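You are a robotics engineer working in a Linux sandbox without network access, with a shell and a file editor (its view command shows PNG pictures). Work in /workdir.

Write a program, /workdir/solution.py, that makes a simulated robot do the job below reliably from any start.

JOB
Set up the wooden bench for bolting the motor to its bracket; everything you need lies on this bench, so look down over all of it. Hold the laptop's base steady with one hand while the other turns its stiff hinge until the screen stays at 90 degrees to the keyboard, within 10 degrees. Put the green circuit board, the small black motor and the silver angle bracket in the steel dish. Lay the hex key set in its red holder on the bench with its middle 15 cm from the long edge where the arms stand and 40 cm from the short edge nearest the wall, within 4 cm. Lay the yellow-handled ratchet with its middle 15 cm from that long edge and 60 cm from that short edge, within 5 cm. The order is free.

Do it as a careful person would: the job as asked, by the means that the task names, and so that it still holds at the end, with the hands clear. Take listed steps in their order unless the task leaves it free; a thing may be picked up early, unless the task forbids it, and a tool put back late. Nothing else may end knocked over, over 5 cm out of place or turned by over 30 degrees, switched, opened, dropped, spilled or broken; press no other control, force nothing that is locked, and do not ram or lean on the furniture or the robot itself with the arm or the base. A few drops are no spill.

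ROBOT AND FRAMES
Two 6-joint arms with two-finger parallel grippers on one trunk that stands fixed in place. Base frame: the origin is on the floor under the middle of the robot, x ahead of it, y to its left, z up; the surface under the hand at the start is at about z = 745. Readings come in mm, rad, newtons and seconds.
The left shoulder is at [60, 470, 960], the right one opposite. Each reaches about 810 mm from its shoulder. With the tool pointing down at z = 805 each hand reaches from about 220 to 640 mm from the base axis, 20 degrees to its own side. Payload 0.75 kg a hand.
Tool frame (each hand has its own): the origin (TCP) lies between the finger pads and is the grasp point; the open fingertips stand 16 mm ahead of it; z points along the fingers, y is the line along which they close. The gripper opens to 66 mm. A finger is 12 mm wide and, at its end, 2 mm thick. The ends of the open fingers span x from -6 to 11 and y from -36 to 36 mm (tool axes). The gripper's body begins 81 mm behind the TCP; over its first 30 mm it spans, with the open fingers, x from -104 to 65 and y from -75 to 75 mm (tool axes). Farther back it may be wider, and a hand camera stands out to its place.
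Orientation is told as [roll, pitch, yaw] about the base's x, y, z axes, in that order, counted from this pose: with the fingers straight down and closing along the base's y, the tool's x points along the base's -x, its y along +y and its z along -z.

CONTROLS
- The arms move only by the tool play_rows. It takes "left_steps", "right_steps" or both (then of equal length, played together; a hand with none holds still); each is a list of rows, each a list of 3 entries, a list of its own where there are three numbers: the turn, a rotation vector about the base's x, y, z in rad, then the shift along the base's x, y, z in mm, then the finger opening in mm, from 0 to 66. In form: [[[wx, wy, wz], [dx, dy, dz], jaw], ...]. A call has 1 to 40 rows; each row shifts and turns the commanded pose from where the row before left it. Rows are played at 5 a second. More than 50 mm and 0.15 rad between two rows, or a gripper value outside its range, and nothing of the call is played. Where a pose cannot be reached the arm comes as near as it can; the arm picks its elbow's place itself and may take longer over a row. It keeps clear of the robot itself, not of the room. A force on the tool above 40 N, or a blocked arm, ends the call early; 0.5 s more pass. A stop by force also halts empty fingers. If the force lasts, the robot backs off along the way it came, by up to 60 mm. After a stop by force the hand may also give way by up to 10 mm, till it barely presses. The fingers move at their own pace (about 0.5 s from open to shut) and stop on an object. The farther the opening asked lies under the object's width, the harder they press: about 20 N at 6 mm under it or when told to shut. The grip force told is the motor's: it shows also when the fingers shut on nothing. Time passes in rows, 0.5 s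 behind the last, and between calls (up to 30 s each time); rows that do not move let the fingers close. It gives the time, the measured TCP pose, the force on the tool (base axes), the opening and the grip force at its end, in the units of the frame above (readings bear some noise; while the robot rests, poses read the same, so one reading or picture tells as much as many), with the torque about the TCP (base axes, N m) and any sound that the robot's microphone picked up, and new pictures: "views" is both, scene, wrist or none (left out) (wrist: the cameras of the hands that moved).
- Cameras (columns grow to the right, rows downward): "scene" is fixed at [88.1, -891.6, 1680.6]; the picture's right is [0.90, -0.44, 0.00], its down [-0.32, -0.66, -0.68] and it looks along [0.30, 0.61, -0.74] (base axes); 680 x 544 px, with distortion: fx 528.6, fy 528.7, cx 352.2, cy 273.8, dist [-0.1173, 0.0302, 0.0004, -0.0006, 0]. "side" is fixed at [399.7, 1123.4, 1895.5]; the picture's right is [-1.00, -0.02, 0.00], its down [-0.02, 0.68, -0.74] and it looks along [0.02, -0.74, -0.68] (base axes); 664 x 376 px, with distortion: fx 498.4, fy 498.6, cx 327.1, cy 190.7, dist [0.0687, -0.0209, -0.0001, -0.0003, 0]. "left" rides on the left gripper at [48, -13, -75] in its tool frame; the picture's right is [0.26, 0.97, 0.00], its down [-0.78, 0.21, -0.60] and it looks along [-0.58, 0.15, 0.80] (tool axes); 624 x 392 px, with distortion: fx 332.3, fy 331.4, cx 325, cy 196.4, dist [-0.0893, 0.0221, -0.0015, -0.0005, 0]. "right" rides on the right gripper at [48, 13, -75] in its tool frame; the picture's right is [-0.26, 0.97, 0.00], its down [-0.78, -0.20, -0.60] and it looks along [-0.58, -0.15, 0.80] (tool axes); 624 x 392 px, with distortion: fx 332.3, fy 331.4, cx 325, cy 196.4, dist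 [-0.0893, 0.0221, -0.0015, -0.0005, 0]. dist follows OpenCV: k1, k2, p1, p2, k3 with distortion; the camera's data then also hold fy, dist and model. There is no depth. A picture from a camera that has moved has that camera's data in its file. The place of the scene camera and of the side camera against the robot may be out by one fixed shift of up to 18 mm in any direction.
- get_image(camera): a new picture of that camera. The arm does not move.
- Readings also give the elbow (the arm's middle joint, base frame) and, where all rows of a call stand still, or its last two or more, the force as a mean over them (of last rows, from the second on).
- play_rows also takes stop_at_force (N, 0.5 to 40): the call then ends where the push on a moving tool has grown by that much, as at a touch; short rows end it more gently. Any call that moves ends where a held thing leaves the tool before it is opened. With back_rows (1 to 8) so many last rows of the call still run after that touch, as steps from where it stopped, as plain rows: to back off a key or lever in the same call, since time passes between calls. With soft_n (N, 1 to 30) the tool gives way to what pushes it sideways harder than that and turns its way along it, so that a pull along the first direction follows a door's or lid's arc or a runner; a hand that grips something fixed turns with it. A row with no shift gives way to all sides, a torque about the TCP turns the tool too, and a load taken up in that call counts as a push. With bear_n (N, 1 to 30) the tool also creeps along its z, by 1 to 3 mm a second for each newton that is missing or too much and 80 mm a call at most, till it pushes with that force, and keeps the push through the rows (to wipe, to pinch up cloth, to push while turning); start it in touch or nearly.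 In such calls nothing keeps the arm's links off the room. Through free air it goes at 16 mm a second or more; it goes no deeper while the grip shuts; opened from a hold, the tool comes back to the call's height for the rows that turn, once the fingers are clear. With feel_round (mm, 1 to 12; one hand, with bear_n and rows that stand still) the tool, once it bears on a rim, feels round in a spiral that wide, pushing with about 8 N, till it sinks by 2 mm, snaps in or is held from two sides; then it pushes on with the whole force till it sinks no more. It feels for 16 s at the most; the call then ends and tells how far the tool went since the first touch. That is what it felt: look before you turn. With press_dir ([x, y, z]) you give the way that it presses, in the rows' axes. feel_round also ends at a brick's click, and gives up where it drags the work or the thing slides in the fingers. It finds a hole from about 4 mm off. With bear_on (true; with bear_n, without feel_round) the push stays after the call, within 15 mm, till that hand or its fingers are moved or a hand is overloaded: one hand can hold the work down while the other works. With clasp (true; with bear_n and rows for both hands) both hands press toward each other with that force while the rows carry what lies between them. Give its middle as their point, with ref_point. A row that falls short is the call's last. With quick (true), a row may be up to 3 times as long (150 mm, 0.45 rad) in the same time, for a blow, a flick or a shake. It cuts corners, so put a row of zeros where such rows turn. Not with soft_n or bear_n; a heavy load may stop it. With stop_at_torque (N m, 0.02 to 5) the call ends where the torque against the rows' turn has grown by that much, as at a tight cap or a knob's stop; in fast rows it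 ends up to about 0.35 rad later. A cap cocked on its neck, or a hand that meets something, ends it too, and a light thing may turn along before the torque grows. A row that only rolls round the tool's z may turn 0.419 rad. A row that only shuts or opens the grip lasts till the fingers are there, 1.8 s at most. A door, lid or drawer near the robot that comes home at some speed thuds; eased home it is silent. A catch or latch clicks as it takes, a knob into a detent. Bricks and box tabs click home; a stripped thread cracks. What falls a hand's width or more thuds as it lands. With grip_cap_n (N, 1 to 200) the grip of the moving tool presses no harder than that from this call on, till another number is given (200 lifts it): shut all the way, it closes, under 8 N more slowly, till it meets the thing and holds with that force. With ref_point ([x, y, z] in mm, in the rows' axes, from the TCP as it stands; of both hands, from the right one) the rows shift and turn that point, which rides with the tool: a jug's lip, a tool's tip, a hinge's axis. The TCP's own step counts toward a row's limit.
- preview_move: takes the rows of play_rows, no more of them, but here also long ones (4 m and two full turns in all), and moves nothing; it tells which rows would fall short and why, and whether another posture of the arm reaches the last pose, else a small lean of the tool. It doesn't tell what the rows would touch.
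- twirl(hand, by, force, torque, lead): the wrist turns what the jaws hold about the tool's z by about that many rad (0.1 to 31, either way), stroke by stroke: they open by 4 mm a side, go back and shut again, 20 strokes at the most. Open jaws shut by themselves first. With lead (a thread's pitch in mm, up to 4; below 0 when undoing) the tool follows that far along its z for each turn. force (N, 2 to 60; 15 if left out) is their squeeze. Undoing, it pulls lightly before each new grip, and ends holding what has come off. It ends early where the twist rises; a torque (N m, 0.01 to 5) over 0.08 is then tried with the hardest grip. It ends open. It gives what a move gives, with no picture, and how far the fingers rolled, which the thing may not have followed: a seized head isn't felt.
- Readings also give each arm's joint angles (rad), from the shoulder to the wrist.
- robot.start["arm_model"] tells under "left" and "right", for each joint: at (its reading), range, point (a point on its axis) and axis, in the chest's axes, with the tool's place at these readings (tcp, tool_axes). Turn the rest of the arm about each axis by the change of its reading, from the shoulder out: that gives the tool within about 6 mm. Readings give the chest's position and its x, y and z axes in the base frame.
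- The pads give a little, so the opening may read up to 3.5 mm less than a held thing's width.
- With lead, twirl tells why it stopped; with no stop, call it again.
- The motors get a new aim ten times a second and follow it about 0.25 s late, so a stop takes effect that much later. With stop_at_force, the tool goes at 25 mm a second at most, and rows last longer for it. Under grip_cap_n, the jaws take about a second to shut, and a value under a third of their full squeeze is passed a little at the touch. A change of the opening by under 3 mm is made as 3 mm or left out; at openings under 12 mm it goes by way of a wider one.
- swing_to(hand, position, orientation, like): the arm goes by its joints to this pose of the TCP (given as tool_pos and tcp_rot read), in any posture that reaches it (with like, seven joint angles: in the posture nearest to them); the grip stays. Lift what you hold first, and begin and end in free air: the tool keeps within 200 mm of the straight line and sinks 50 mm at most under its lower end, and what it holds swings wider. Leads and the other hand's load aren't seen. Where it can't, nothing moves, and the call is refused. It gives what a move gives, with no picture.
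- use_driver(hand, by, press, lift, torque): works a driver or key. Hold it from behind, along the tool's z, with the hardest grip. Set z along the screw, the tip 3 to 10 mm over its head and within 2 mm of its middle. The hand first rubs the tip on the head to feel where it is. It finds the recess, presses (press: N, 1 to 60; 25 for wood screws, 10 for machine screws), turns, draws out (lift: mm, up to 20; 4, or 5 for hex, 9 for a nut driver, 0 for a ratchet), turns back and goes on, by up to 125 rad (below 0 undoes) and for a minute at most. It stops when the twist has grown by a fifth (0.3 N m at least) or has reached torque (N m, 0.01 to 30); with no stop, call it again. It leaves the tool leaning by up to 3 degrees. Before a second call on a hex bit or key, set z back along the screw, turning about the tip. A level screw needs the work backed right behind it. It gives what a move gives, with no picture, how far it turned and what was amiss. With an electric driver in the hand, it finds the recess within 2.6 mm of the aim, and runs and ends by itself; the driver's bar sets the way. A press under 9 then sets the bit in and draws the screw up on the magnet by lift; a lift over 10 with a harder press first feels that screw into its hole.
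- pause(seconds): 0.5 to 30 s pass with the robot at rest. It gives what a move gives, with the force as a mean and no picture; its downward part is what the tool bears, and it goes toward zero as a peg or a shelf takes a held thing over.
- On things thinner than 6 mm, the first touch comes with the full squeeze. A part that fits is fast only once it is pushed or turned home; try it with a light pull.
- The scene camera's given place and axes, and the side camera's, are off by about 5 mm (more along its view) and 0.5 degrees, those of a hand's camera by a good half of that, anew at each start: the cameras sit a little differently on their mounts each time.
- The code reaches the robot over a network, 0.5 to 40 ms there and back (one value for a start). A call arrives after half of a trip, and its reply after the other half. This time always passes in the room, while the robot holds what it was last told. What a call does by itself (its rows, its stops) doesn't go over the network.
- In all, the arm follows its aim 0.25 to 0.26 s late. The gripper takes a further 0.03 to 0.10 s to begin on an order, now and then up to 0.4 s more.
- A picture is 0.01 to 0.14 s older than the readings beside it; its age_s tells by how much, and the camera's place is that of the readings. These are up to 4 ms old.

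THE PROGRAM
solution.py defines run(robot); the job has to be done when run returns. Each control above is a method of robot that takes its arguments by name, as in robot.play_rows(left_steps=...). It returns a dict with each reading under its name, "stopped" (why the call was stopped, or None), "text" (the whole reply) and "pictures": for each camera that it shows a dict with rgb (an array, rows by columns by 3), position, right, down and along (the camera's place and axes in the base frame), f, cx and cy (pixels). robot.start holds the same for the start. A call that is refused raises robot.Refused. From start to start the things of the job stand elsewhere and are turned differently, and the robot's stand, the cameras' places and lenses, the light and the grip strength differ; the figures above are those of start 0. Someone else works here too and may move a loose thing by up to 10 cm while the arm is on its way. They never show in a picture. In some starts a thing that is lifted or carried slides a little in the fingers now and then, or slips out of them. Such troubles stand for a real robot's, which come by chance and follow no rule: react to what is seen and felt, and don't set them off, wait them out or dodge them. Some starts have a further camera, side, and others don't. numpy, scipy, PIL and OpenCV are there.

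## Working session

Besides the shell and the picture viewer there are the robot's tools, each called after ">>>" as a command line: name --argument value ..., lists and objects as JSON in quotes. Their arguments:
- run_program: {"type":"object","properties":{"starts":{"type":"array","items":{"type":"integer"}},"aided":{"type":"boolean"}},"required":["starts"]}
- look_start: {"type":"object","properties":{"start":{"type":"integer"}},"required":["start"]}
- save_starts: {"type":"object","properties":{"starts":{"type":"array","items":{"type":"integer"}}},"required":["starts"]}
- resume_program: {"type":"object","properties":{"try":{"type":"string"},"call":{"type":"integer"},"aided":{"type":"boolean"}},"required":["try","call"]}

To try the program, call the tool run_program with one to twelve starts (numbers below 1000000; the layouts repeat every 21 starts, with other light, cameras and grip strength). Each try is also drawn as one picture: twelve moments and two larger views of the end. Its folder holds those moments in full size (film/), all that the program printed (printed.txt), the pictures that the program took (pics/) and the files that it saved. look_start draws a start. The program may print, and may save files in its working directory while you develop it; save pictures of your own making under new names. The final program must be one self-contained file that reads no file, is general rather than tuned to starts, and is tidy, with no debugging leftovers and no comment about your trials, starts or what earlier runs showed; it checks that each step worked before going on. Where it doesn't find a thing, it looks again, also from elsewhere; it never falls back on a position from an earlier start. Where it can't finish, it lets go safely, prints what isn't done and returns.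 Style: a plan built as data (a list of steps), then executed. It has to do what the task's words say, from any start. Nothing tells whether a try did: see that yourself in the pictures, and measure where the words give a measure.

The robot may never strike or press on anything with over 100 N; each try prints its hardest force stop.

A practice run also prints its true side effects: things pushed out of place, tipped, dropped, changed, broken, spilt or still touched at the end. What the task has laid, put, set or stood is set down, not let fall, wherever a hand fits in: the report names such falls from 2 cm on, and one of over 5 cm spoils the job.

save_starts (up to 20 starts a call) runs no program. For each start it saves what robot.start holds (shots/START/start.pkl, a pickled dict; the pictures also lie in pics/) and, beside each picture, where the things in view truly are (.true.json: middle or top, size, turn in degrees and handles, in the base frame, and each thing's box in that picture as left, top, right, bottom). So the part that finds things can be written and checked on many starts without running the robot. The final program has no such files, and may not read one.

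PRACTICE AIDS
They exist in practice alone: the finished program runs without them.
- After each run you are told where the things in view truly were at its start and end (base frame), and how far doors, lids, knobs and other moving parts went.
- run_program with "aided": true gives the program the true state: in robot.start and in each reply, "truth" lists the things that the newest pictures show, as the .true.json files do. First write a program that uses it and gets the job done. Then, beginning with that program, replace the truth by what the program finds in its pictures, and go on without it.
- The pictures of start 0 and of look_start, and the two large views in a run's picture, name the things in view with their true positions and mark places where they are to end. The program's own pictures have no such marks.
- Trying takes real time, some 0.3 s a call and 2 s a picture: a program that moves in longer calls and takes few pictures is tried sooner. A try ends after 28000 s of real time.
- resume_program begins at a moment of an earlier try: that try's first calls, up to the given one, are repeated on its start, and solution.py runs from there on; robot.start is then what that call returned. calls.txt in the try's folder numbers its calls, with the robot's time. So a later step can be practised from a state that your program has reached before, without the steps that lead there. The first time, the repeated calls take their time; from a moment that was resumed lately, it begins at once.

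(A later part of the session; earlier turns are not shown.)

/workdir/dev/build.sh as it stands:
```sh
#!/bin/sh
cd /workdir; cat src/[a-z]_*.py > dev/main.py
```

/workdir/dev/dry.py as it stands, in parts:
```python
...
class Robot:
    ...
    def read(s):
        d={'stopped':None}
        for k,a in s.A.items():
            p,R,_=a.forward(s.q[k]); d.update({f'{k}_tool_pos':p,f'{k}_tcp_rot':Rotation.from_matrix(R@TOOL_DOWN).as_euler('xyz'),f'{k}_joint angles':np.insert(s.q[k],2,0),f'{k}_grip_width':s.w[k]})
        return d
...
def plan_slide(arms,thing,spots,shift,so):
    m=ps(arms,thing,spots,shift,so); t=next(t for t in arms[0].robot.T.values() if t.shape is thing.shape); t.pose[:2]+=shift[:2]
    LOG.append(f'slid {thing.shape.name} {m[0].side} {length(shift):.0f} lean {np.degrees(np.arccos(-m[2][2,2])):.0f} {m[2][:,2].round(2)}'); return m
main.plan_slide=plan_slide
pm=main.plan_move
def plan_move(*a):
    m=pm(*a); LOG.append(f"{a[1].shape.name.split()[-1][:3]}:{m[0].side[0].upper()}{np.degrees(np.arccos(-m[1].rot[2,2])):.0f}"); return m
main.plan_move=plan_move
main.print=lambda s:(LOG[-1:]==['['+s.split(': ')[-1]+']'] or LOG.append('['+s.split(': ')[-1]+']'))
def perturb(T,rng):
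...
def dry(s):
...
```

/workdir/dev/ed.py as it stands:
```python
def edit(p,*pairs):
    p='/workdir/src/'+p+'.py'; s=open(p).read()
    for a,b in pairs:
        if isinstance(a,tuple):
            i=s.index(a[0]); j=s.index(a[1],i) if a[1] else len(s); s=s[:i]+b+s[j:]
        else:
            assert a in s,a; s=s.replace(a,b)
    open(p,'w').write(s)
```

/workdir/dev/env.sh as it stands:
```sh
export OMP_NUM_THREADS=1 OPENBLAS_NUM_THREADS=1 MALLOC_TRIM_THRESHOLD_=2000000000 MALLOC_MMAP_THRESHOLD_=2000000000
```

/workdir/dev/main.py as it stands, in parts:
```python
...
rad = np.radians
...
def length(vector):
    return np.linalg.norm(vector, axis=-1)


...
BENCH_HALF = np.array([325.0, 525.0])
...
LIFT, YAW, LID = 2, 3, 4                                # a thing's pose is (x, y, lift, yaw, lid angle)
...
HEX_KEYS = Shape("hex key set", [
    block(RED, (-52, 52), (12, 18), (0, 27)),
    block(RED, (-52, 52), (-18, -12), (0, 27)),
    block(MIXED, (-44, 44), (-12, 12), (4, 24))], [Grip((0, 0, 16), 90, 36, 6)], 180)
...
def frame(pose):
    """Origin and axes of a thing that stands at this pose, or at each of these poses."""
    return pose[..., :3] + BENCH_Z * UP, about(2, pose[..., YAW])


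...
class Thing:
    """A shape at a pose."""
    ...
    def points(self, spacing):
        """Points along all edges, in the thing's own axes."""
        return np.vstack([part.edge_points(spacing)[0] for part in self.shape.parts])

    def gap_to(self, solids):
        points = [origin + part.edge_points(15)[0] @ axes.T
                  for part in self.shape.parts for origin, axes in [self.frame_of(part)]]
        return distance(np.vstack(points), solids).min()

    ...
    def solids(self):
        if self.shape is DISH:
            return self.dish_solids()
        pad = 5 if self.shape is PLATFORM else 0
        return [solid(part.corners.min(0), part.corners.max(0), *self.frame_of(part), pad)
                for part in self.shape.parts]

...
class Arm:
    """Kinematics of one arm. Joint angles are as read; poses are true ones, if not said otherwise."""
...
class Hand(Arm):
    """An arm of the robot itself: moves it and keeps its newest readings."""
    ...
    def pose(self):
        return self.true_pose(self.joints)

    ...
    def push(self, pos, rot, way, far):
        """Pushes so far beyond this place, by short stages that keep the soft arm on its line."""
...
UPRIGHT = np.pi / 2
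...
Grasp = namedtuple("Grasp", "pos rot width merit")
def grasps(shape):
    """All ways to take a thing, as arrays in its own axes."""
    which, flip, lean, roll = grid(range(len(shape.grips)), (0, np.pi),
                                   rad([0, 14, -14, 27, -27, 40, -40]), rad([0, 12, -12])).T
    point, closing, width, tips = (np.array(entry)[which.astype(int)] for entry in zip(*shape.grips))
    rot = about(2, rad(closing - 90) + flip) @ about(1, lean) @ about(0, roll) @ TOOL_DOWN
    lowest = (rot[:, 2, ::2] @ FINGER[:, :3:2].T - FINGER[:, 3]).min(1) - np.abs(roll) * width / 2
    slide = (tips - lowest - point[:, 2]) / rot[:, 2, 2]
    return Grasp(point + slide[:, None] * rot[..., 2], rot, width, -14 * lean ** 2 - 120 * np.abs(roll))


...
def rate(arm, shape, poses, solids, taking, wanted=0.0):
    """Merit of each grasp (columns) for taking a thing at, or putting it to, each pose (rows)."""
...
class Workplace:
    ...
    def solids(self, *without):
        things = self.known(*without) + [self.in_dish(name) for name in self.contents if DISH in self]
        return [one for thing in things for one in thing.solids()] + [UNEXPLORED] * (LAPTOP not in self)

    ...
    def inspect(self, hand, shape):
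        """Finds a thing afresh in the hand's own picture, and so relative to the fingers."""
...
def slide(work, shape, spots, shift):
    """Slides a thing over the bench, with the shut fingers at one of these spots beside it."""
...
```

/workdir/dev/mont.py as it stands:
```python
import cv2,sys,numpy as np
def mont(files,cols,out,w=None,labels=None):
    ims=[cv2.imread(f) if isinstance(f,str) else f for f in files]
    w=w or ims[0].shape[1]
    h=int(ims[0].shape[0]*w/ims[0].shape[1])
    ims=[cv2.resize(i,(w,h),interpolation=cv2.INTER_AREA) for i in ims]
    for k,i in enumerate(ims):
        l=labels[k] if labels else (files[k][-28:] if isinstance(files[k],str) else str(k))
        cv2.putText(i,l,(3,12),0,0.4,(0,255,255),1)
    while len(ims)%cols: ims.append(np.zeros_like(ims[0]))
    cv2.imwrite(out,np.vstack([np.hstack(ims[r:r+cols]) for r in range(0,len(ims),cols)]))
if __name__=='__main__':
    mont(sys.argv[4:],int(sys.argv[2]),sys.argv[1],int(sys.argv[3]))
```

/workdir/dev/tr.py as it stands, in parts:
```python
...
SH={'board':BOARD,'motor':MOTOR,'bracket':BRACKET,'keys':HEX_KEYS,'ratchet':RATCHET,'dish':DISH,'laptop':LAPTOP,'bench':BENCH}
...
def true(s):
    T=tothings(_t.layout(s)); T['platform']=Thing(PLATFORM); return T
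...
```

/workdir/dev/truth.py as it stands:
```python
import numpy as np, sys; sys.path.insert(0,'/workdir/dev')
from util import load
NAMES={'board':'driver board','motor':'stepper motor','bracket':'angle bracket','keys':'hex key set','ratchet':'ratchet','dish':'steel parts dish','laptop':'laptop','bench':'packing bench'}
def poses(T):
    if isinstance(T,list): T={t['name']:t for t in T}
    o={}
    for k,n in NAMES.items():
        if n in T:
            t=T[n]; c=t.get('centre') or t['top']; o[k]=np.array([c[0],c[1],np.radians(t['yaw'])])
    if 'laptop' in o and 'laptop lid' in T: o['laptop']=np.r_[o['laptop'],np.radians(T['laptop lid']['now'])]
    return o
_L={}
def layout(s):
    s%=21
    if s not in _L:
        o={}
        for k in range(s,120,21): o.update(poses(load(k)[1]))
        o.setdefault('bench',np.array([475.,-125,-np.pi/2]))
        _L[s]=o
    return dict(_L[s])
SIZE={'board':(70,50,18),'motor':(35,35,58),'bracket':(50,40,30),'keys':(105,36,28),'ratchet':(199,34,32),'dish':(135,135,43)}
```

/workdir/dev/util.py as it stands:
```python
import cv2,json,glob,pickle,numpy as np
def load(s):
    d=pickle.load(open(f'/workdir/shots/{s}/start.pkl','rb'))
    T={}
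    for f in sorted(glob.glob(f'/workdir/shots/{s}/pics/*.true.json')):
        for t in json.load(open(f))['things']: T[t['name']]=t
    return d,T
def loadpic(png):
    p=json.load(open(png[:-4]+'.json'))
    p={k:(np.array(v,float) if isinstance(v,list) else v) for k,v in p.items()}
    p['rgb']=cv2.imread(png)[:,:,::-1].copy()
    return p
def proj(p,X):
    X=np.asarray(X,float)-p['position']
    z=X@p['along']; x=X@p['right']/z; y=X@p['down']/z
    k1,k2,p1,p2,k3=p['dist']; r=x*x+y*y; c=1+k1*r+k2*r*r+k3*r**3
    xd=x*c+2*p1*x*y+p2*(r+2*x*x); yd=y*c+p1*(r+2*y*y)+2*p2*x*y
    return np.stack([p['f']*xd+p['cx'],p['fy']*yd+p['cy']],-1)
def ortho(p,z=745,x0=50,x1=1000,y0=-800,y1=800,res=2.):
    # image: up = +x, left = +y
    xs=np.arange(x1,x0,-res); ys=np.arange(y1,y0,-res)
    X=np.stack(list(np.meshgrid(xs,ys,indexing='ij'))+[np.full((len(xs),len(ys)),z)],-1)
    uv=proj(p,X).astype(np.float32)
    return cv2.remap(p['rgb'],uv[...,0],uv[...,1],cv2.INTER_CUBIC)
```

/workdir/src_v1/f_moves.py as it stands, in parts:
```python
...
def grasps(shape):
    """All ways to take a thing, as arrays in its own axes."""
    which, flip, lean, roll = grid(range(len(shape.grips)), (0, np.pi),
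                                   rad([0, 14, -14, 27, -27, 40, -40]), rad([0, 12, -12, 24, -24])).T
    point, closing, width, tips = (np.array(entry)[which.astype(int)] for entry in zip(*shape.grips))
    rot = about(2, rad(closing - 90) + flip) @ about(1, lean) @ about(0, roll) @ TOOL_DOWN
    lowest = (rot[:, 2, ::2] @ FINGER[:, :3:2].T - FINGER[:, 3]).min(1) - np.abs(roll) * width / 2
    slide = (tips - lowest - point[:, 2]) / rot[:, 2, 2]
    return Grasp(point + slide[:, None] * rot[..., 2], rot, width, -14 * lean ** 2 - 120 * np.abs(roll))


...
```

```bash
cd /workdir/dev && . ./env.sh && cat > syn.py <<'E'
"""syn.py seeds... : dry runs on made-up layouts"""
from dry import *
import dry as D
NOM={'dish':((-130,65),(280,410)),'board':((-275,-100),(30,220)),'motor':((-260,-50),(-210,20)),'bracket':((-260,-55),(-90,130)),'keys':((-297,-160),(165,430)),'ratchet':((-250,10),(-420,-195))}
def synth(s):
    rng=np.random.default_rng(s); T=true(int(rng.integers(21))); T={k:T[k] for k in('bench','laptop','platform')}
    T['laptop'].pose[:2]+=rng.uniform(-30,30,2); T['laptop'].pose[YAW]+=rad(rng.uniform(-14,14))
    o,ax=frame(T['bench'].pose)
    for k,(xs,ys) in NOM.items():
        for _ in range(500):
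            p=o+ax@[rng.uniform(*xs),rng.uniform(*ys),0]; t=Thing(SH[k],[p[0],p[1],0,rng.uniform(-3.14,3.14),0])
            so=[x for n,u in T.items() if n!='bench' for x in u.solids()]
            q=(t.points(20)@frame(t.pose)[1].T+p-o)@ax
            if t.gap_to(so)>18 and (BENCH_HALF-np.abs(q[:,:2])).min()>5 and min(length(p[:2]-[60,y]) for y in(470,-470))<665: break
        T[k]=t
    return T
if __name__=='__main__':
    D.true=synth; D.perturb=lambda T,r:'lap '+str(np.round(T['laptop'].pose[:2]))+f"{np.degrees(T['laptop'].pose[3]):.0f}"
    for s in map(int,sys.argv[1:]):
        try: D.dry(s)
        except Exception as e:
            import traceback; print(s,'CRASH',traceback.format_exc()[-600:],flush=True)
E
(timeout 570 python syn.py $(seq 100 139) > syn_a.txt 2>&1 &); timeout 570 python syn.py $(seq 140 179) > syn_b.txt 2>&1; cat syn_a.txt syn_b.txt | cut -c1-260
```

```text
100 moved lap [640. -79.]-21 boa:L0 mot:L14 bra:L14 set:L0 rat:R0 | z [125 142 126  67  72] len 1811 over 0 rows 727 cpu 28
101 moved lap [ 598. -123.]-87 boa:L0 mot:L0 bra:L14 set:L0 rat:R0 | z [114 124 126  77  65] len 1771 over 0 rows 772 cpu 27
102 moved lap [652. 122.]-14 boa:L0 mot:L14 bra:L0 set:L14 rat:R0 | z [124 141 132  64  65] len 1792 over 0 rows 789 cpu 24
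103 moved lap [ 595. -264.]-77 boa:L0 mot:R0 mot:L14 bra:R14 bra:L0 set:L14 rat:R27 | z [129  71 132  73 122  64  61] len 1746 over 0 rows 1043 cpu 22
104 moved lap [ 659. -167.]154 boa:L14 mot:R14 mot:L14 bra:R0 bra:L0 set:L18 rat:R0 | z [122  71 131  72 162  82  62] len 1956 over 0 rows 1004 cpu 31
105 moved lap [694. 104.]-10 boa:L0 mot:L14 bra:L0 set:L0 rat:R0 | z [125 159 126  67  62] len 1389 over 0 rows 755 cpu 26
106 moved lap [ 584. -268.]-88 boa:L14 mot:R0 mot:L14 bra:R14 bra:L0 set:L14 rat:R14 | z [129  87 135  73 120  65 112] len 2009 over 0 rows 996 cpu 43
107 moved lap [ 714. -204.]-87 boa:R0 boa:L27 mot:R0 mot:L27 bra:R0 bra:L27 set:R0 rat:R0 | z [ 66 143  76 146  73 150  64  78] len 1681 over 0 rows 1113 cpu 46
108 moved lap [ 679. -169.]-82 boa:L0 mot:R0 mot:L14 bra:L0 set:L0 rat:R0 | z [119  70 135 121  65  63] len 1249 over 0 rows 934 cpu 26
109 moved lap [ 632. -230.]-92 boa:L0 mot:R14 mot:L14 bra:R0 bra:L0 set:L14 rat:R0 | z [114 149 120  73 121  64  62] len 1605 over 0 rows 1069 cpu 31
110 moved lap [669. -98.]-4 boa:L0 mot:R0 mot:L14 bra:L0 set:L18 rat:R0 | z [121  71 122 144  69  80] len 2052 over 0 rows 827 cpu 32
111 moved lap [627. 103.]-4 boa:L0 mot:L14 bra:L12 set:L14 rat:R0 | z [125 131 125  64  64] len 1593 over 89 rows 733 cpu 21
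112 moved lap [690. -95.]-22 boa:L0 mot:L14 bra:L0 set:L0 rat:R0 | z [125 121 122  64  63] len 1223 over 0 rows 721 cpu 28
113 moved lap [ 585. -161.]-87 boa:L14 mot:R14 mot:L14 bra:L0 set:L14 rat:R0 | z [116  70 150 156  64  63] len 2041 over 0 rows 924 cpu 27
114 moved lap [ 674. -176.]-2 boa:L0 mot:R0 mot:L14 bra:R0 bra:L0 set:L0 rat:R0 | z [124  71 132  74 120  67  77] len 2005 over 0 rows 1007 cpu 23
115 moved lap [ 676. -120.]-171 boa:L0 mot:R14 mot:L14 bra:L14 [no way to reach the hex key set and its place] rat:R0 [no way to reach the hex key set and its place] [lay the hex key set at its place] | z [117  77 132 153  63] len 1477 over 0 rows 767 cpu 46
116 moved lap [692. -86.]5 boa:L0 mot:R0 mot:L14 bra:R14 bra:L0 set:L0 rat:R14 | z [128  73 132  72 132  64  87] len 2014 over 0 rows 1039 cpu 27
117 moved lap [ 694. -198.]-98 boa:R27 boa:L14 mot:R27 mot:L27 bra:R14 bra:L14 set:R0 rat:R0 | z [128 120 136 139  82 150  64  62] len 2211 over 0 rows 1167 cpu 25
140 moved lap [ 677. -111.]-188 boa:L0 mot:L14 bra:L40 set:L0 rat:R0 | z [114 148 139  66  62] len 1789 over 0 rows 745 cpu 28
141 moved lap [ 732. -264.]-102 slid laptop right 68 lean 20 [ 0.3  0.1 -0.9] [the laptop is not where it was] [no way to reach the side of the laptop] boa:L14 mot:R0 mot:L0 bra:R0 bra:L14 set:L14 rat:R0 [no way to reach the side of the laptop] [leave the lapt
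142 moved lap [ 647. -137.]-65 boa:L14 mot:R14 mot:L14 bra:L27 set:L0 rat:R0 | z [127  70 131 156  62] len 1745 over 0 rows 944 cpu 21
143 moved lap [ 659. -130.]-86 boa:L14 mot:L27 bra:L27 set:L0 rat:R0 | z [127 141 125  66  63] len 1647 over 0 rows 723 cpu 29
144 moved lap [ 580. -152.]-101 boa:L14 mot:R14 mot:L14 bra:L0 set:L0 rat:R14 | z [127  70 143 153  64  70] len 1404 over 0 rows 840 cpu 41
145 moved lap [ 598. -223.]-95 boa:L14 mot:R14 mot:L14 bra:R0 bra:L14 set:L27 rat:R27 | z [116  88 148  73 154  66  62] len 1793 over 0 rows 1017 cpu 33
146 moved lap [ 639. -165.]-86 boa:L12 mot:R14 mot:L0 bra:R14 bra:L14 set:L0 rat:R0 | z [150  73 122  73 125  65  63] len 1663 over 0 rows 1057 cpu 31
147 moved lap [ 688. -112.]-123 boa:L0 mot:R0 mot:L14 bra:R14 bra:L0 set:L0 rat:R0 | z [114  93 135  73 122  67  64] len 1815 over 0 rows 1020 cpu 29
148 moved lap [ 718. -190.]-89 boa:L27 mot:R0 mot:L14 bra:R0 bra:L27 set:R14 rat:R0 | z [123  70 132  72 134  65  83] len 1784 over 0 rows 977 cpu 52
149 moved lap [ 592. -157.]-83 boa:L14 mot:R27 mot:L14 bra:L0 set:L27 rat:R0 | z [143  73 148 132  68  79] len 1528 over 0 rows 894 cpu 18
150 moved lap [632. -75.]-179 boa:R41 boa:L0 mot:R0 mot:L14 bra:L27 set:L14 rat:R0 | z [ 72 144  75 140 149  64  62] len 2013 over 0 rows 1005 cpu 56
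151 moved lap [ 679. -208.]-86 boa:L27 mot:R14 mot:L0 bra:R0 bra:L0 set:L14 rat:R14 | z [138  70 118  75 142  77  65] len 1940 over 0 rows 1024 cpu 32
152 moved lap [ 633. -177.]165 boa:L14 mot:R0 mot:L14 bra:L27 set:L40 rat:R18 | z [128  70 127 166  75  69] len 2062 over 0 rows 864 cpu 22
153 moved lap [ 650. -173.]174 boa:L0 mot:R14 mot:L14 bra:L27 set:L14 rat:R0 | z [125 122 122 133  99  63] len 1914 over 0 rows 861 cpu 25
```

```bash
cd /workdir/dev && . ./env.sh && python - <<'E'
import re
s=open('dry.py').read()
s=s.replace("t=next(t for t in arms[0].robot.T.values() if t.shape is thing.shape); t.pose[:2]+=shift[:2]","t=next(t for t in arms[0].robot.T.values() if t.shape is thing.shape); arms[0].robot.slide=(t,shift)")
s=s.replace("main.plan_slide=plan_slide\n","main.plan_slide=plan_slide\npush0=Hand.push\ndef push(h,*a):\n    push0(h,*a); t,sh=h.robot.slide; t.pose[:2]+=sh[:2]\nHand.push=push\n")
open('dry.py','w').write(s)
E
python - <<'E'
from syn import *
for s in (115,141):
    T=synth(s); print(s,{k:(*t.pose[:2].round(),round(np.degrees(t.pose[3]))) for k,t in T.items()})
T=synth(115); th=T['keys']; so=[x for k,t in T.items() if k not in('bench','keys') for x in t.solids()]
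print(th.gap_to(T['platform'].solids()),[rate(Arm(a),HEX_KEYS,th.pose[None],s_,True).max() for a in('left','right') for s_ in([],T['platform'].solids(),so)])
E
python syn.py 141
```

```text
115 {'bench': (np.float64(525.0), np.float64(-75.0), 0), 'laptop': (np.float64(676.0), np.float64(-120.0), -171), 'platform': (np.float64(0.0), np.float64(0.0), 0), 'dish': (np.float64(395.0), np.float64(220.0), 45), 'board': (np.float64(322.0), np.float64(-4.0), -24), 'motor': (np.float64(297.0), np.float64(-243.0), -15), 'bracket': (np.float64(292.0), np.float64(-70.0), 62), 'keys': (np.float64(232.0), np.float64(328.0), -90), 'ratchet': (np.float64(410.0), np.float64(-459.0), 70)}
141 {'bench': (np.float64(525.0), np.float64(-175.0), 0), 'laptop': (np.float64(732.0), np.float64(-264.0), -102), 'platform': (np.float64(0.0), np.float64(0.0), 0), 'dish': (np.float64(500.0), np.float64(183.0), -42), 'board': (np.float64(301.0), np.float64(-43.0), 100), 'motor': (np.float64(419.0), np.float64(-292.0), -151), 'bracket': (np.float64(432.0), np.float64(-130.0), -103), 'keys': (np.float64(268.0), np.float64(94.0), 159), 'ratchet': (np.float64(330.0), np.float64(-558.0), 126)}
32.22794 [np.float64(-0.5089051408247109), np.float64(-inf), np.float64(-inf), np.float64(-inf), np.float64(-inf), np.float64(-inf)]
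141 moved lap [ 732. -264.]-102 slid laptop right 68 lean 20 [ 0.3  0.1 -0.9] [no way to reach the side of the laptop] boa:L14 mot:R0 mot:L0 bra:R0 bra:L14 set:L14 rat:R0 [no way to reach the side of the laptop] [leave the laptop where it stood] | z [131  77 119  72 122  65  63] len 1902 over 0 rows 1111 cpu 70
```

```bash
cd /workdir/dev && . ./env.sh && cat > j10.py <<'E'
from tr import *
import main, inspect
src=inspect.getsource(main.grasps); g0=main.grasps
ns=dict(vars(main)); exec(src.replace("rad([0, 12, -12])","rad([0, 12, -12, 24, -24])"),ns); g1=ns['grasps']
arms=[Arm('left'),Arm('right')]; rng=np.random.default_rng(int(sys.argv[1])); N={}; 
for it in range(900):
    s=int(rng.integers(21)); T=true(s); T['laptop'].pose[LID]=UPRIGHT
    k=rng.choice(['board','motor','bracket','keys','ratchet']); t=T[k]; a=rng.uniform(0,7)
    t.pose[:2]+=rng.uniform(40,100)*np.array([np.cos(a),np.sin(a)]); t.pose[YAW]+=rng.uniform(-.7,.7)
    gone={'board':[],'motor':['board'],'bracket':['board','motor'],'keys':['board','motor','bracket'],'ratchet':['board','motor','bracket','keys']}[k]
    so=[x for n,u in T.items() if n not in(k,'bench',*gone) for x in u.solids()]
    o,ax=frame(T['bench'].pose); q=(t.points(20)@frame(t.pose)[1].T+frame(t.pose)[0]-o)@ax
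    if t.gap_to(so)<5 or (BENCH_HALF-np.abs(q[:,:2])).min()<0: continue
    r=[]
    for main.grasps in (g0,g1): r.append(max(rate(a,t.shape,t.pose[None],so,True).max() for a in arms))
    n=N.setdefault(k,[0,0,0]); n[0]+=1; n[1]+=np.isinf(r[0]); n[2]+=np.isinf(r[1])
    if np.isinf(r[0]):
        gaps={n:round(float(t.gap_to(u.solids()))) for n,u in T.items() if n not in(k,'bench',*gone)}; m=min(gaps,key=gaps.get)
        print(s,k,t.pose[:2].round(),round(np.degrees(t.pose[3])),m,gaps[m],'far',round(min(length(t.pose[:2]-a.shoulder[:2]) for a in arms)),round(r[1],0))
print(N)
E
python j10.py 0
```

```text
17 ratchet [ 691. -126.] -58 laptop 119 far 719 -inf
20 bracket [ 230. -169.] 102 platform 24 far 345 -39.0
17 ratchet [676. -59.] -50 laptop 58 far 741 -inf
16 keys [221. 352.] -80 platform 14 far 200 -40.0
12 keys [224. 162.] 101 platform 17 far 349 -37.0
17 ratchet [653. -97.] -51 laptop 97 far 700 -inf
{np.str_('ratchet'): [160, np.int64(3), np.int64(3)], np.str_('bracket'): [153, np.int64(1), np.int64(0)], np.str_('board'): [140, np.int64(0), np.int64(0)], np.str_('keys'): [104, np.int64(2), np.int64(0)], np.str_('motor'): [122, np.int64(0), np.int64(0)]}
```

```bash
cd /workdir/dev && . ./env.sh && python - <<'E'
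from ed import edit
edit('f_moves',
("rad([0, 12, -12])).T","rad([0, 12, -12, 24, -24])).T"),
('''    return Grasp(point + slide[:, None] * rot[..., 2], rot, width, -14 * lean ** 2 - 120 * np.abs(roll))
''','''    merit = -14 * lean ** 2 - np.interp(np.abs(roll), rad([0, 12, 24]), [0, 25, 140])
    return Grasp(point + slide[:, None] * rot[..., 2], rot, width, merit)
'''))
E
cd .. && sh dev/build.sh && cd dev && (timeout 570 python dry.py $(seq 0 10) > dry_a.txt 2>&1 &); timeout 570 python dry.py $(seq 11 20) > dry_b.txt 2>&1; python syn.py 115; cat dry_a.txt dry_b.txt | cut -c1-260
```

```text
115 moved lap [ 676. -120.]-171 boa:L0 mot:R14 mot:L14 bra:L14 set:L28 rat:R0 | z [117  77 132 153 139  63] len 1840 over 0 rows 850 cpu 42
0 boa:L0 mot:R14 mot:L14 bra:L29 set:L14 rat:R0 | z [114  71 141 151  65  63] len 1616 over 0 rows 881 cpu 37
1 boa:L0 mot:R14 mot:L14 bra:R14 bra:L0 set:L0 rat:R0 | z [130  70 136  72 156  68  77] len 1966 over 0 rows 1042 cpu 30
2 boa:R0 boa:L14 mot:R0 mot:L27 bra:R14 bra:L27 set:R14 rat:R0 | z [ 66 128  70 135  73 135  66  64] len 2018 over 0 rows 1151 cpu 28
3 boa:L0 mot:R40 mot:L14 bra:L40 set:L14 rat:R0 | z [119 119 123 127  65  83] len 1578 over 0 rows 859 cpu 30
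4 boa:L0 mot:R0 mot:L0 bra:R0 bra:L0 set:L41 rat:R0 | z [124  74 131  73 133 108  79] len 2042 over 0 rows 1017 cpu 34
5 boa:L0 mot:L27 bra:L14 set:L27 rat:R0 | z [130 144 135  66  62] len 1559 over 0 rows 710 cpu 31
6 boa:L0 mot:L14 bra:L14 set:L14 rat:R14 | z [141 144 130  64  79] len 1660 over 0 rows 767 cpu 41
7 boa:L14 mot:R0 mot:L14 bra:R0 bra:L14 set:L0 rat:R14 | z [146  73 141  73 169  66  85] len 2054 over 0 rows 1040 cpu 48
8 boa:L14 mot:R14 mot:L14 bra:R0 bra:L14 set:L14 rat:R14 | z [121  70 122  73 160  64  64] len 1745 over 0 rows 1007 cpu 30
9 boa:L0 mot:L27 bra:L27 set:L14 rat:R0 | z [126 125 157  71  63] len 1941 over 0 rows 770 cpu 29
10 boa:L27 mot:R27 mot:L14 bra:R0 bra:L0 set:L14 rat:R14 | z [116  69 135  74 168  64  71] len 1811 over 0 rows 996 cpu 44
11 boa:L0 mot:R14 mot:L14 bra:R27 bra:L14 set:L0 rat:R14 | z [134 102 125  76 153  65  62] len 1776 over 0 rows 1055 cpu 44
12 boa:L0 mot:R27 mot:L14 bra:R0 bra:L14 set:L0 rat:R27 | z [118  72 147  72 136  64  88] len 1371 over 0 rows 984 cpu 46
13 boa:L14 mot:R0 mot:L14 bra:R0 bra:L0 set:L0 rat:R0 | z [121  93 133  73 134  69  63] len 2330 over 0 rows 989 cpu 31
14 boa:L14 mot:R14 mot:L14 bra:L14 set:L29 rat:R0 | z [126  71 134 170  69  63] len 2177 over 0 rows 879 cpu 40
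15 boa:L41 mot:R27 mot:L14 bra:L27 set:R41 rat:R0 | z [144 106 132 185  69  62] len 1741 over 0 rows 903 cpu 35
16 boa:L0 mot:R0 mot:L14 bra:L14 set:L40 rat:R0 | z [121  71 125 153  69  63] len 1838 over 0 rows 828 cpu 35
17 boa:L14 bra:L0 slid laptop left 68 lean 35 [ 0.5  0.2 -0.8] slid laptop left 54 lean 20 [ 0.3  0.2 -0.9] boa:L0 mot:L27 bra:L0 set:L27 slid ratchet right 70 lean 44 [ 0.7  0.1 -0.7] rat:R27 | z [ 66  72 115 143 130  63  64] len 1732 over 0 rows 1205 cpu 60
18 boa:L0 mot:L27 bra:L27 set:L0 rat:R0 | z [118 126 143  66  63] len 1467 over 0 rows 718 cpu 31
19 boa:L14 mot:R0 mot:L14 bra:L27 set:L18 rat:R0 | z [133  73 129 169  74  63] len 1558 over 0 rows 936 cpu 37
20 boa:L0 mot:R14 mot:L14 bra:R0 bra:L0 set:L0 rat:R0 | z [114  71 148  75 132  98  62] len 1758 over 0 rows 992 cpu 31
```

```bash
cd /workdir && cat > dev/stub.py <<'E'
import sys; sys.path.insert(0,'/workdir/dev')
import diag
def run(robot): diag.run(robot,2)
E
cp dev/stub.py solution.py
```

```text
(no output)
```

>>> run_program --starts '[263,264,265,266,267,268,269,270,271,272,273,274]' --aided true

```text
start 263: the program ran to its end; ended at 514 s after 173 calls; force stops 0; side effects: none; picture: runs/026_start263/film.png
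truly, at the start (base frame, mm): laptop middle [612.0, -245.0, 754.0], turned -87.0 degrees; laptop lid middle [415.0, -254.0, 857.0], turned to 130.3 degrees (shut 0.0, open 135.0); driver board middle [310.0, -30.0, 754.0], turned -83.0 degrees; steel parts dish middle [418.0, 280.0, 767.0], turned -170.0 degrees; stepper motor middle [385.0, -174.0, 774.0], turned -113.0 degrees; angle bracket middle [395.0, -84.0, 760.0], turned -139.0 degrees; hex key set middle [317.0, 124.0, 759.0], turned -109.0 degrees; ratchet middle [306.0, -402.0, 761.0], turned -30.0 degrees
truly, at the end (base frame, mm): laptop middle [612.0, -245.0, 754.0], turned -87.0 degrees; laptop lid middle [484.0, -251.0, 886.0], turned to 93.5 degrees (shut 0.0, open 135.0); driver board middle [421.0, 286.0, 758.0], turned 1.0 degrees; steel parts dish middle [418.0, 279.0, 767.0], turned -169.0 degrees; stepper motor middle [418.0, 249.0, 779.0], turned 179.0 degrees; angle bracket middle [426.0, 292.0, 782.0], turned 89.0 degrees; hex key set middle [304.0, -10.0, 759.0], turned -90.0 degrees; packing bench top [475.0, -125.0, 745.0], turned -90.0 degrees; ratchet middle [304.0, -202.0, 761.0], turned 59.0 degrees
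truly, parts that move: laptop lid turns from 0 (shut) to 135 (open) degrees: 130.3 at the start, 93.5 to 130.6 on the way, 93.5 at the end; laptop power button slides from 0 (shut) to 2 (open) mm: -0 at the start, -0 to -0 on the way, -0 at the end
[173 495s] end; cpu 217 wall 1508

start 264: the program ran to its end; ended at 616 s after 204 calls; force stops 2, the hardest at 40 N; side effects: none; picture: runs/026_start264/film.png
truly, at the start (base frame, mm): laptop middle [668.0, -111.0, 754.0], turned -4.0 degrees; laptop lid middle [654.0, -307.0, 857.0], turned to 130.3 degrees (shut 0.0, open 135.0); driver board middle [297.0, 40.0, 754.0], turned -2.0 degrees; steel parts dish middle [484.0, 144.0, 767.0], turned -123.0 degrees; stepper motor middle [214.0, -81.0, 774.0], turned -6.0 degrees; angle bracket middle [399.0, -101.0, 760.0], turned -116.0 degrees; hex key set middle [313.0, 181.0, 759.0], turned 111.0 degrees; packing bench top [475.0, -25.0, 745.0], turned -90.0 degrees; ratchet middle [257.0, -375.0, 761.0], turned -109.0 degrees
truly, at the end (base frame, mm): laptop middle [668.0, -111.0, 754.0], turned -4.0 degrees; laptop lid middle [660.0, -230.0, 887.0], turned to 89.2 degrees (shut 0.0, open 135.0); driver board middle [481.0, 141.0, 758.0], turned -50.0 degrees; steel parts dish middle [489.0, 147.0, 767.0], turned -128.0 degrees; stepper motor middle [511.0, 166.0, 779.0], turned -138.0 degrees; angle bracket middle [479.0, 132.0, 782.0], turned 45.0 degrees; hex key set middle [306.0, 95.0, 759.0], turned 90.0 degrees; packing bench top [475.0, -25.0, 745.0], turned -90.0 degrees; ratchet middle [308.0, -104.0, 761.0], turned 119.0 degrees
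truly, parts that move: laptop lid turns from 0 (shut) to 135 (open) degrees: 130.3 at the start, 89.2 to 130.7 on the way, 89.2 at the end; laptop power button slides from 0 (shut) to 2 (open) mm: -0 at the start, -0 to -0 on the way, -0 at the end
[69 280s] !! put the motor in the dish: the right hand was stopped: stopped in row 7 (right hand): the force on the tool passed its limit at 40 N (the readings are from a
[204 594s] end; cpu 273 wall 1723

start 265: the program ran to its end; ended at 569 s after 191 calls; force stops 0; side effects: none; picture: runs/026_start265/film.png
truly, at the start (base frame, mm): laptop middle [670.0, -123.0, 754.0], turned -180.0 degrees; laptop lid middle [669.0, 74.0, 857.0], turned to 130.3 degrees (shut 0.0, open 135.0); driver board middle [380.0, -45.0, 754.0], turned -33.0 degrees; steel parts dish middle [497.0, 333.0, 767.0], turned 29.0 degrees; stepper motor middle [425.0, -254.0, 774.0], turned -109.0 degrees; angle bracket middle [371.0, -160.0, 760.0], turned 53.0 degrees; hex key set middle [296.0, 308.0, 759.0], turned -52.0 degrees; packing bench top [525.0, -75.0, 745.0], turned -90.0 degrees; ratchet middle [406.0, -389.0, 761.0], turned 172.0 degrees
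truly, at the end (base frame, mm): laptop middle [670.0, -123.0, 754.0], turned -180.0 degrees; laptop lid middle [670.0, -3.0, 887.0], turned to 89.5 degrees (shut 0.0, open 135.0); driver board middle [491.0, 334.0, 758.0], turned 90.0 degrees; steel parts dish middle [499.0, 333.0, 767.0], turned 29.0 degrees; stepper motor middle [528.0, 331.0, 779.0], turned 89.0 degrees; angle bracket middle [484.0, 335.0, 782.0], turned -180.0 degrees; hex key set middle [354.0, 44.0, 759.0], turned -120.0 degrees; packing bench top [525.0, -75.0, 745.0], turned -90.0 degrees; ratchet middle [355.0, -153.0, 761.0], turned -121.0 degrees
truly, parts that move: laptop lid turns from 0 (shut) to 135 (open) degrees: 130.3 at the start, 89.5 to 130.6 on the way, 89.5 at the end; laptop power button slides from 0 (shut) to 2 (open) mm: -0 at the start, -0 to -0 on the way, -0 at the end
[135 418s] !! lay the hex key set at its place: what the left hand held has slipped
[191 548s] end; cpu 238 wall 1574

start 266: the program ran to its end; ended at 483 s after 152 calls; force stops 0; side effects: none; picture: runs/026_start266/film.png
truly, at the start (base frame, mm): laptop middle [647.0, -150.0, 754.0], turned 164.0 degrees; laptop lid middle [700.0, 39.0, 857.0], turned to 130.3 degrees (shut 0.0, open 135.0); driver board middle [374.0, -22.0, 754.0], turned -23.0 degrees; steel parts dish middle [466.0, 281.0, 767.0], turned 49.0 degrees; stepper motor middle [362.0, -281.0, 774.0], turned 150.0 degrees; angle bracket middle [277.0, -66.0, 760.0], turned -110.0 degrees; hex key set middle [241.0, 354.0, 759.0], turned 70.0 degrees; packing bench top [475.0, -75.0, 745.0], turned -90.0 degrees; ratchet middle [348.0, -497.0, 761.0], turned 82.0 degrees
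truly, at the end (base frame, mm): laptop middle [647.0, -150.0, 754.0], turned 164.0 degrees; laptop lid middle [681.0, -29.0, 886.0], turned to 92.1 degrees (shut 0.0, open 135.0); driver board middle [461.0, 288.0, 758.0], turned -135.0 degrees; steel parts dish middle [468.0, 281.0, 767.0], turned 49.0 degrees; stepper motor middle [491.0, 263.0, 779.0], turned 44.0 degrees; angle bracket middle [466.0, 291.0, 782.0], turned 44.0 degrees; hex key set middle [302.0, 41.0, 759.0], turned 86.0 degrees; packing bench top [475.0, -75.0, 745.0], turned -90.0 degrees; ratchet middle [304.0, -153.0, 761.0], turned -61.0 degrees
truly, parts that move: laptop lid turns from 0 (shut) to 135 (open) degrees: 130.3 at the start, 92.1 to 130.7 on the way, 92.1 at the end; laptop power button slides from 0 (shut) to 2 (open) mm: -0 at the start, -0 to -0 on the way, -0 at the end
[152 463s] end; cpu 213 wall 1502

start 267: the program ran to its end; ended at 518 s after 175 calls; force stops 0; side effects: none; picture: runs/026_start267/film.png
truly, at the start (base frame, mm): laptop middle [687.0, -221.0, 754.0], turned -91.0 degrees; laptop lid middle [490.0, -217.0, 857.0], turned to 130.3 degrees (shut 0.0, open 135.0); driver board middle [490.0, -123.0, 754.0], turned -77.0 degrees; steel parts dish middle [592.0, 113.0, 767.0], turned -5.0 degrees; stepper motor middle [343.0, -184.0, 774.0], turned -77.0 degrees; angle bracket middle [375.0, -18.0, 760.0], turned 22.0 degrees; hex key set middle [228.0, 27.0, 759.0], turned -76.0 degrees; packing bench top [525.0, -175.0, 745.0], turned -90.0 degrees; ratchet middle [406.0, -514.0, 761.0], turned 38.0 degrees
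truly, at the end (base frame, mm): laptop middle [687.0, -221.0, 754.0], turned -91.0 degrees; laptop lid middle [564.0, -219.0, 886.0], turned to 91.1 degrees (shut 0.0, open 135.0); driver board middle [590.0, 123.0, 758.0], turned 0.0 degrees; steel parts dish middle [589.0, 111.0, 767.0], turned -4.0 degrees; stepper motor middle [589.0, 81.0, 779.0], turned 2.0 degrees; angle bracket middle [585.0, 123.0, 782.0], turned -1.0 degrees; hex key set middle [356.0, -49.0, 759.0], turned -85.0 degrees; packing bench top [525.0, -175.0, 745.0], turned -90.0 degrees; ratchet middle [351.0, -245.0, 761.0], turned -45.0 degrees
truly, parts that move: laptop lid turns from 0 (shut) to 135 (open) degrees: 130.3 at the start, 91.1 to 130.5 on the way, 91.1 at the end; laptop power button slides from 0 (shut) to 2 (open) mm: -0 at the start, -0 to -0 on the way, -0 at the end
[39 193s] !! put the circuit board in the dish: what the left hand held has slipped
[175 499s] end; cpu 229 wall 1668

start 268: the program ran to its end; ended at 676 s after 220 calls; force stops 0; side effects: none; picture: runs/026_start268/film.png
truly, at the start (base frame, mm): laptop middle [634.0, -66.0, 754.0], turned -8.0 degrees; laptop lid middle [608.0, -261.0, 857.0], turned to 130.3 degrees (shut 0.0, open 135.0); driver board middle [356.0, 105.0, 754.0], turned -30.0 degrees; steel parts dish middle [441.0, 320.0, 767.0], turned 70.0 degrees; stepper motor middle [286.0, -231.0, 774.0], turned 9.0 degrees; angle bracket middle [252.0, 11.0, 760.0], turned -9.0 degrees; hex key set middle [252.0, 293.0, 759.0], turned -114.0 degrees; packing bench top [475.0, -25.0, 745.0], turned -90.0 degrees; ratchet middle [438.0, -414.0, 761.0], turned 122.0 degrees; laptop power button middle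 [472.0, -145.0, 764.0], slid to -0.0 (shut 0.0, open 2.0)
truly, at the end (base frame, mm): laptop middle [634.0, -66.0, 754.0], turned -8.0 degrees; laptop lid middle [618.0, -183.0, 887.0], turned to 88.6 degrees (shut 0.0, open 135.0); driver board middle [446.0, 323.0, 758.0], turned 1.0 degrees; steel parts dish middle [445.0, 313.0, 767.0], turned 71.0 degrees; stepper motor middle [444.0, 284.0, 779.0], turned -89.0 degrees; angle bracket middle [438.0, 332.0, 782.0], turned -90.0 degrees; hex key set middle [312.0, 88.0, 759.0], turned -121.0 degrees; packing bench top [475.0, -25.0, 745.0], turned -90.0 degrees; ratchet middle [308.0, -95.0, 761.0], turned 58.0 degrees
truly, parts that move: laptop lid turns from 0 (shut) to 135 (open) degrees: 130.3 at the start, 88.6 to 130.7 on the way, 88.6 at the end; laptop power button slides from 0 (shut) to 2 (open) mm: -0 at the start, -0 to -0 on the way, -0 at the end
[77 303s] !! put the motor in the dish: something lies where the motor is to go
[146 451s] !! lay the hex key set at its place: what the left hand held has slipped
[185 571s] !! lay the ratchet at its place: what the right hand held has slipped
[220 655s] end; cpu 295 wall 2057

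start 269: the program ran to its end; ended at 874 s after 270 calls; force stops 4, the hardest at 40 N; side effects: none; picture: runs/026_start269/film.png
truly, at the start (base frame, mm): laptop middle [641.0, 296.0, 754.0], turned -130.0 degrees; laptop lid middle [489.0, 421.0, 857.0], turned to 130.3 degrees (shut 0.0, open 135.0); driver board middle [392.0, 201.0, 754.0], turned 29.0 degrees; steel parts dish middle [329.0, 390.0, 767.0], turned -120.0 degrees; stepper motor middle [435.0, -22.0, 774.0], turned -93.0 degrees; angle bracket middle [486.0, 110.0, 760.0], turned -6.0 degrees; hex key set middle [234.0, 104.0, 759.0], turned -174.0 degrees; packing bench top [566.0, 177.0, 745.0], turned -45.0 degrees; ratchet middle [629.0, -133.0, 761.0], turned -45.0 degrees
truly, at the end (base frame, mm): laptop middle [630.0, 284.0, 754.0], turned -128.0 degrees; laptop lid middle [534.0, 360.0, 886.0], turned to 90.8 degrees (shut 0.0, open 135.0); driver board middle [332.0, 405.0, 758.0], turned 0.0 degrees; steel parts dish middle [331.0, 396.0, 767.0], turned -120.0 degrees; stepper motor middle [334.0, 367.0, 779.0], turned 90.0 degrees; angle bracket middle [325.0, 411.0, 782.0], turned -90.0 degrees; hex key set middle [355.0, 139.0, 759.0], turned 135.0 degrees; packing bench top [566.0, 177.0, 745.0], turned -45.0 degrees; ratchet middle [506.0, -2.0, 761.0], turned 16.0 degrees
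truly, parts that move: laptop lid turns from 0 (shut) to 135 (open) degrees: 130.3 at the start, 90.8 to 135 on the way, 90.8 at the end; laptop power button slides from 0 (shut) to 2 (open) mm: -0 at the start, -0 to -0 on the way, -0 at the end
[20 112s] !! turn the laptop's screen to 90 degrees: the circuit board lies otherwise than planned
[270 849s] end; cpu 433 wall 2699

start 270: the program ran to its end; ended at 448 s after 135 calls; force stops 2, the hardest at 40 N; side effects: none; picture: runs/026_start270/film.png
truly, at the start (base frame, mm): laptop middle [646.0, -160.0, 754.0], turned -82.0 degrees; laptop lid middle [451.0, -187.0, 857.0], turned to 130.3 degrees (shut 0.0, open 135.0); driver board middle [368.0, -15.0, 754.0], turned 27.0 degrees; steel parts dish middle [443.0, 271.0, 767.0], turned -123.0 degrees; stepper motor middle [313.0, -101.0, 774.0], turned 20.0 degrees; angle bracket middle [382.0, -103.0, 760.0], turned -53.0 degrees; hex key set middle [289.0, 177.0, 759.0], turned -91.0 degrees; ratchet middle [320.0, -318.0, 761.0], turned 5.0 degrees
truly, at the end (base frame, mm): laptop middle [646.0, -160.0, 754.0], turned -82.0 degrees; laptop lid middle [522.0, -177.0, 886.0], turned to 92.0 degrees (shut 0.0, open 135.0); driver board middle [435.0, 276.0, 758.0], turned -134.0 degrees; steel parts dish middle [442.0, 271.0, 767.0], turned -124.0 degrees; stepper motor middle [463.0, 251.0, 779.0], turned 46.0 degrees; angle bracket middle [440.0, 280.0, 782.0], turned 46.0 degrees; hex key set middle [303.0, -13.0, 759.0], turned -89.0 degrees; packing bench top [475.0, -125.0, 745.0], turned -90.0 degrees; ratchet middle [302.0, -207.0, 761.0], turned -60.0 degrees
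truly, parts that move: laptop lid turns from 0 (shut) to 135 (open) degrees: 130.3 at the start, 92 to 130.5 on the way, 92 at the end; laptop power button slides from 0 (shut) to 2 (open) mm: -0 at the start, -0 to -0 on the way, -0 at the end
[70 266s] !! put the angle bracket in the dish: the angle bracket lies otherwise than planned
[135 425s] end; cpu 219 wall 1439

start 271: the program ran to its end; ended at 563 s after 178 calls; force stops 0; side effects: none; picture: runs/026_start271/film.png
truly, at the start (base frame, mm): laptop middle [630.0, -130.0, 754.0], turned -90.0 degrees; laptop lid middle [433.0, -130.0, 857.0], turned to 130.3 degrees (shut 0.0, open 135.0); driver board middle [255.0, -15.0, 754.0], turned -142.0 degrees; steel parts dish middle [436.0, 175.0, 767.0], turned 72.0 degrees; stepper motor middle [288.0, -230.0, 774.0], turned -68.0 degrees; angle bracket middle [455.0, 2.0, 760.0], turned 9.0 degrees; hex key set middle [247.0, 189.0, 759.0], turned 111.0 degrees; packing bench top [525.0, -125.0, 745.0], turned -90.0 degrees; ratchet middle [340.0, -420.0, 761.0], turned -98.0 degrees
truly, at the end (base frame, mm): laptop middle [630.0, -130.0, 754.0], turned -90.0 degrees; laptop lid middle [508.0, -130.0, 886.0], turned to 90.8 degrees (shut 0.0, open 135.0); driver board middle [450.0, 171.0, 758.0], turned -91.0 degrees; steel parts dish middle [438.0, 171.0, 767.0], turned 70.0 degrees; stepper motor middle [408.0, 169.0, 779.0], turned 91.0 degrees; angle bracket middle [446.0, 172.0, 782.0], turned -89.0 degrees; hex key set middle [348.0, -4.0, 759.0], turned -43.0 degrees; packing bench top [525.0, -125.0, 745.0], turned -90.0 degrees; ratchet middle [356.0, -199.0, 761.0], turned -61.0 degrees
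truly, parts that move: laptop lid turns from 0 (shut) to 135 (open) degrees: 130.3 at the start, 90.8 to 130.5 on the way, 90.8 at the end; laptop power button slides from 0 (shut) to 2 (open) mm: -0 at the start, -0 to -0 on the way, -0 at the end
[70 262s] !! put the motor in the dish: the motor lies otherwise than planned
[93 311s] !! put the angle bracket in the dish: the angle bracket lies otherwise than planned
[142 459s] !! lay the ratchet at its place: what the right hand held has slipped
[178 546s] end; cpu 255 wall 1590

start 272: the program ran to its end; ended at 513 s after 173 calls; force stops 0; side effects: none; picture: runs/026_start272/film.png
truly, at the start (base frame, mm): laptop middle [668.0, -114.0, 754.0], turned -72.0 degrees; laptop lid middle [481.0, -174.0, 857.0], turned to 130.3 degrees (shut 0.0, open 135.0); driver board middle [345.0, 40.0, 754.0], turned -51.0 degrees; steel parts dish middle [455.0, 218.0, 767.0], turned 115.0 degrees; stepper motor middle [223.0, -161.0, 774.0], turned -87.0 degrees; angle bracket middle [309.0, -174.0, 760.0], turned 141.0 degrees; hex key set middle [294.0, 307.0, 759.0], turned -5.0 degrees; packing bench top [475.0, -125.0, 745.0], turned -90.0 degrees; ratchet middle [390.0, -429.0, 761.0], turned 33.0 degrees
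truly, at the end (base frame, mm): laptop middle [668.0, -114.0, 754.0], turned -72.0 degrees; laptop lid middle [554.0, -150.0, 887.0], turned to 89.6 degrees (shut 0.0, open 135.0); driver board middle [459.0, 205.0, 759.0], turned 1.0 degrees; steel parts dish middle [457.0, 215.0, 767.0], turned 115.0 degrees; stepper motor middle [458.0, 244.0, 779.0], turned -89.0 degrees; angle bracket middle [462.0, 201.0, 784.0], turned 91.0 degrees; hex key set middle [302.0, -10.0, 759.0], turned -91.0 degrees; packing bench top [475.0, -125.0, 745.0], turned -90.0 degrees; ratchet middle [303.0, -203.0, 761.0], turned -59.0 degrees
truly, parts that move: laptop lid turns from 0 (shut) to 135 (open) degrees: 130.3 at the start, 89.6 to 130.5 on the way, 89.6 at the end; laptop power button slides from 0 (shut) to 2 (open) mm: -0 at the start, -0 to -0 on the way, -0 at the end
[173 492s] end; cpu 218 wall 1451

start 273: the program ran to its end; ended at 534 s after 173 calls; force stops 0; side effects: none; picture: runs/026_start273/film.png
truly, at the start (base frame, mm): laptop middle [671.0, -146.0, 754.0], turned -78.0 degrees; laptop lid middle [479.0, -188.0, 857.0], turned to 130.3 degrees (shut 0.0, open 135.0); driver board middle [365.0, 43.0, 754.0], turned -126.0 degrees; steel parts dish middle [535.0, 221.0, 767.0], turned -14.0 degrees; stepper motor middle [417.0, -145.0, 774.0], turned 14.0 degrees; angle bracket middle [470.0, -75.0, 760.0], turned 93.0 degrees; hex key set middle [251.0, 92.0, 759.0], turned -9.0 degrees; ratchet middle [410.0, -452.0, 761.0], turned 154.0 degrees
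truly, at the end (base frame, mm): laptop middle [671.0, -146.0, 754.0], turned -78.0 degrees; laptop lid middle [546.0, -173.0, 886.0], turned to 93.3 degrees (shut 0.0, open 135.0); driver board middle [531.0, 211.0, 758.0], turned 150.0 degrees; steel parts dish middle [536.0, 221.0, 767.0], turned -14.0 degrees; stepper motor middle [556.0, 241.0, 779.0], turned -120.0 degrees; angle bracket middle [537.0, 206.0, 782.0], turned 150.0 degrees; hex key set middle [357.0, 46.0, 759.0], turned 90.0 degrees; packing bench top [525.0, -75.0, 745.0], turned -90.0 degrees; ratchet middle [353.0, -150.0, 761.0], turned -46.0 degrees
truly, parts that move: laptop lid turns from 0 (shut) to 135 (open) degrees: 130.3 at the start, 93.2 to 130.6 on the way, 93.3 at the end; laptop power button slides from 0 (shut) to 2 (open) mm: -0 at the start, -0 to -0 on the way, -0 at the end
[173 514s] end; cpu 229 wall 1640

start 274: the program ran to its end; ended at 510 s after 175 calls; force stops 0; side effects: none; picture: runs/026_start274/film.png
truly, at the start (base frame, mm): laptop middle [671.0, -120.0, 754.0], turned -124.0 degrees; laptop lid middle [508.0, -10.0, 857.0], turned to 130.3 degrees (shut 0.0, open 135.0); driver board middle [367.0, 38.0, 754.0], turned -120.0 degrees; steel parts dish middle [566.0, 217.0, 767.0], turned -175.0 degrees; stepper motor middle [276.0, -322.0, 774.0], turned -157.0 degrees; angle bracket middle [263.0, -99.0, 760.0], turned -153.0 degrees; hex key set middle [362.0, 302.0, 759.0], turned 55.0 degrees; packing bench top [525.0, -125.0, 745.0], turned -90.0 degrees; ratchet middle [356.0, -417.0, 761.0], turned 74.0 degrees
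truly, at the end (base frame, mm): laptop middle [671.0, -120.0, 754.0], turned -124.0 degrees; laptop lid middle [577.0, -56.0, 886.0], turned to 86.7 degrees (shut 0.0, open 135.0); driver board middle [561.0, 220.0, 758.0], turned 60.0 degrees; steel parts dish middle [568.0, 216.0, 767.0], turned -175.0 degrees; stepper motor middle [594.0, 200.0, 779.0], turned 60.0 degrees; angle bracket middle [560.0, 215.0, 782.0], turned 60.0 degrees; hex key set middle [359.0, -8.0, 759.0], turned 60.0 degrees; packing bench top [525.0, -125.0, 745.0], turned -90.0 degrees; ratchet middle [345.0, -206.0, 761.0], turned 134.0 degrees
truly, parts that move: laptop lid turns from 0 (shut) to 135 (open) degrees: 130.3 at the start, 86.7 to 130.5 on the way, 86.7 at the end; laptop power button slides from 0 (shut) to 2 (open) mm: -0 at the start, -0 to -0 on the way, -0 at the end
[175 488s] end; cpu 213 wall 1587
```

```bash
cd /workdir && cp dev/solution_024.py solution.py
```

```text
(no output)
```

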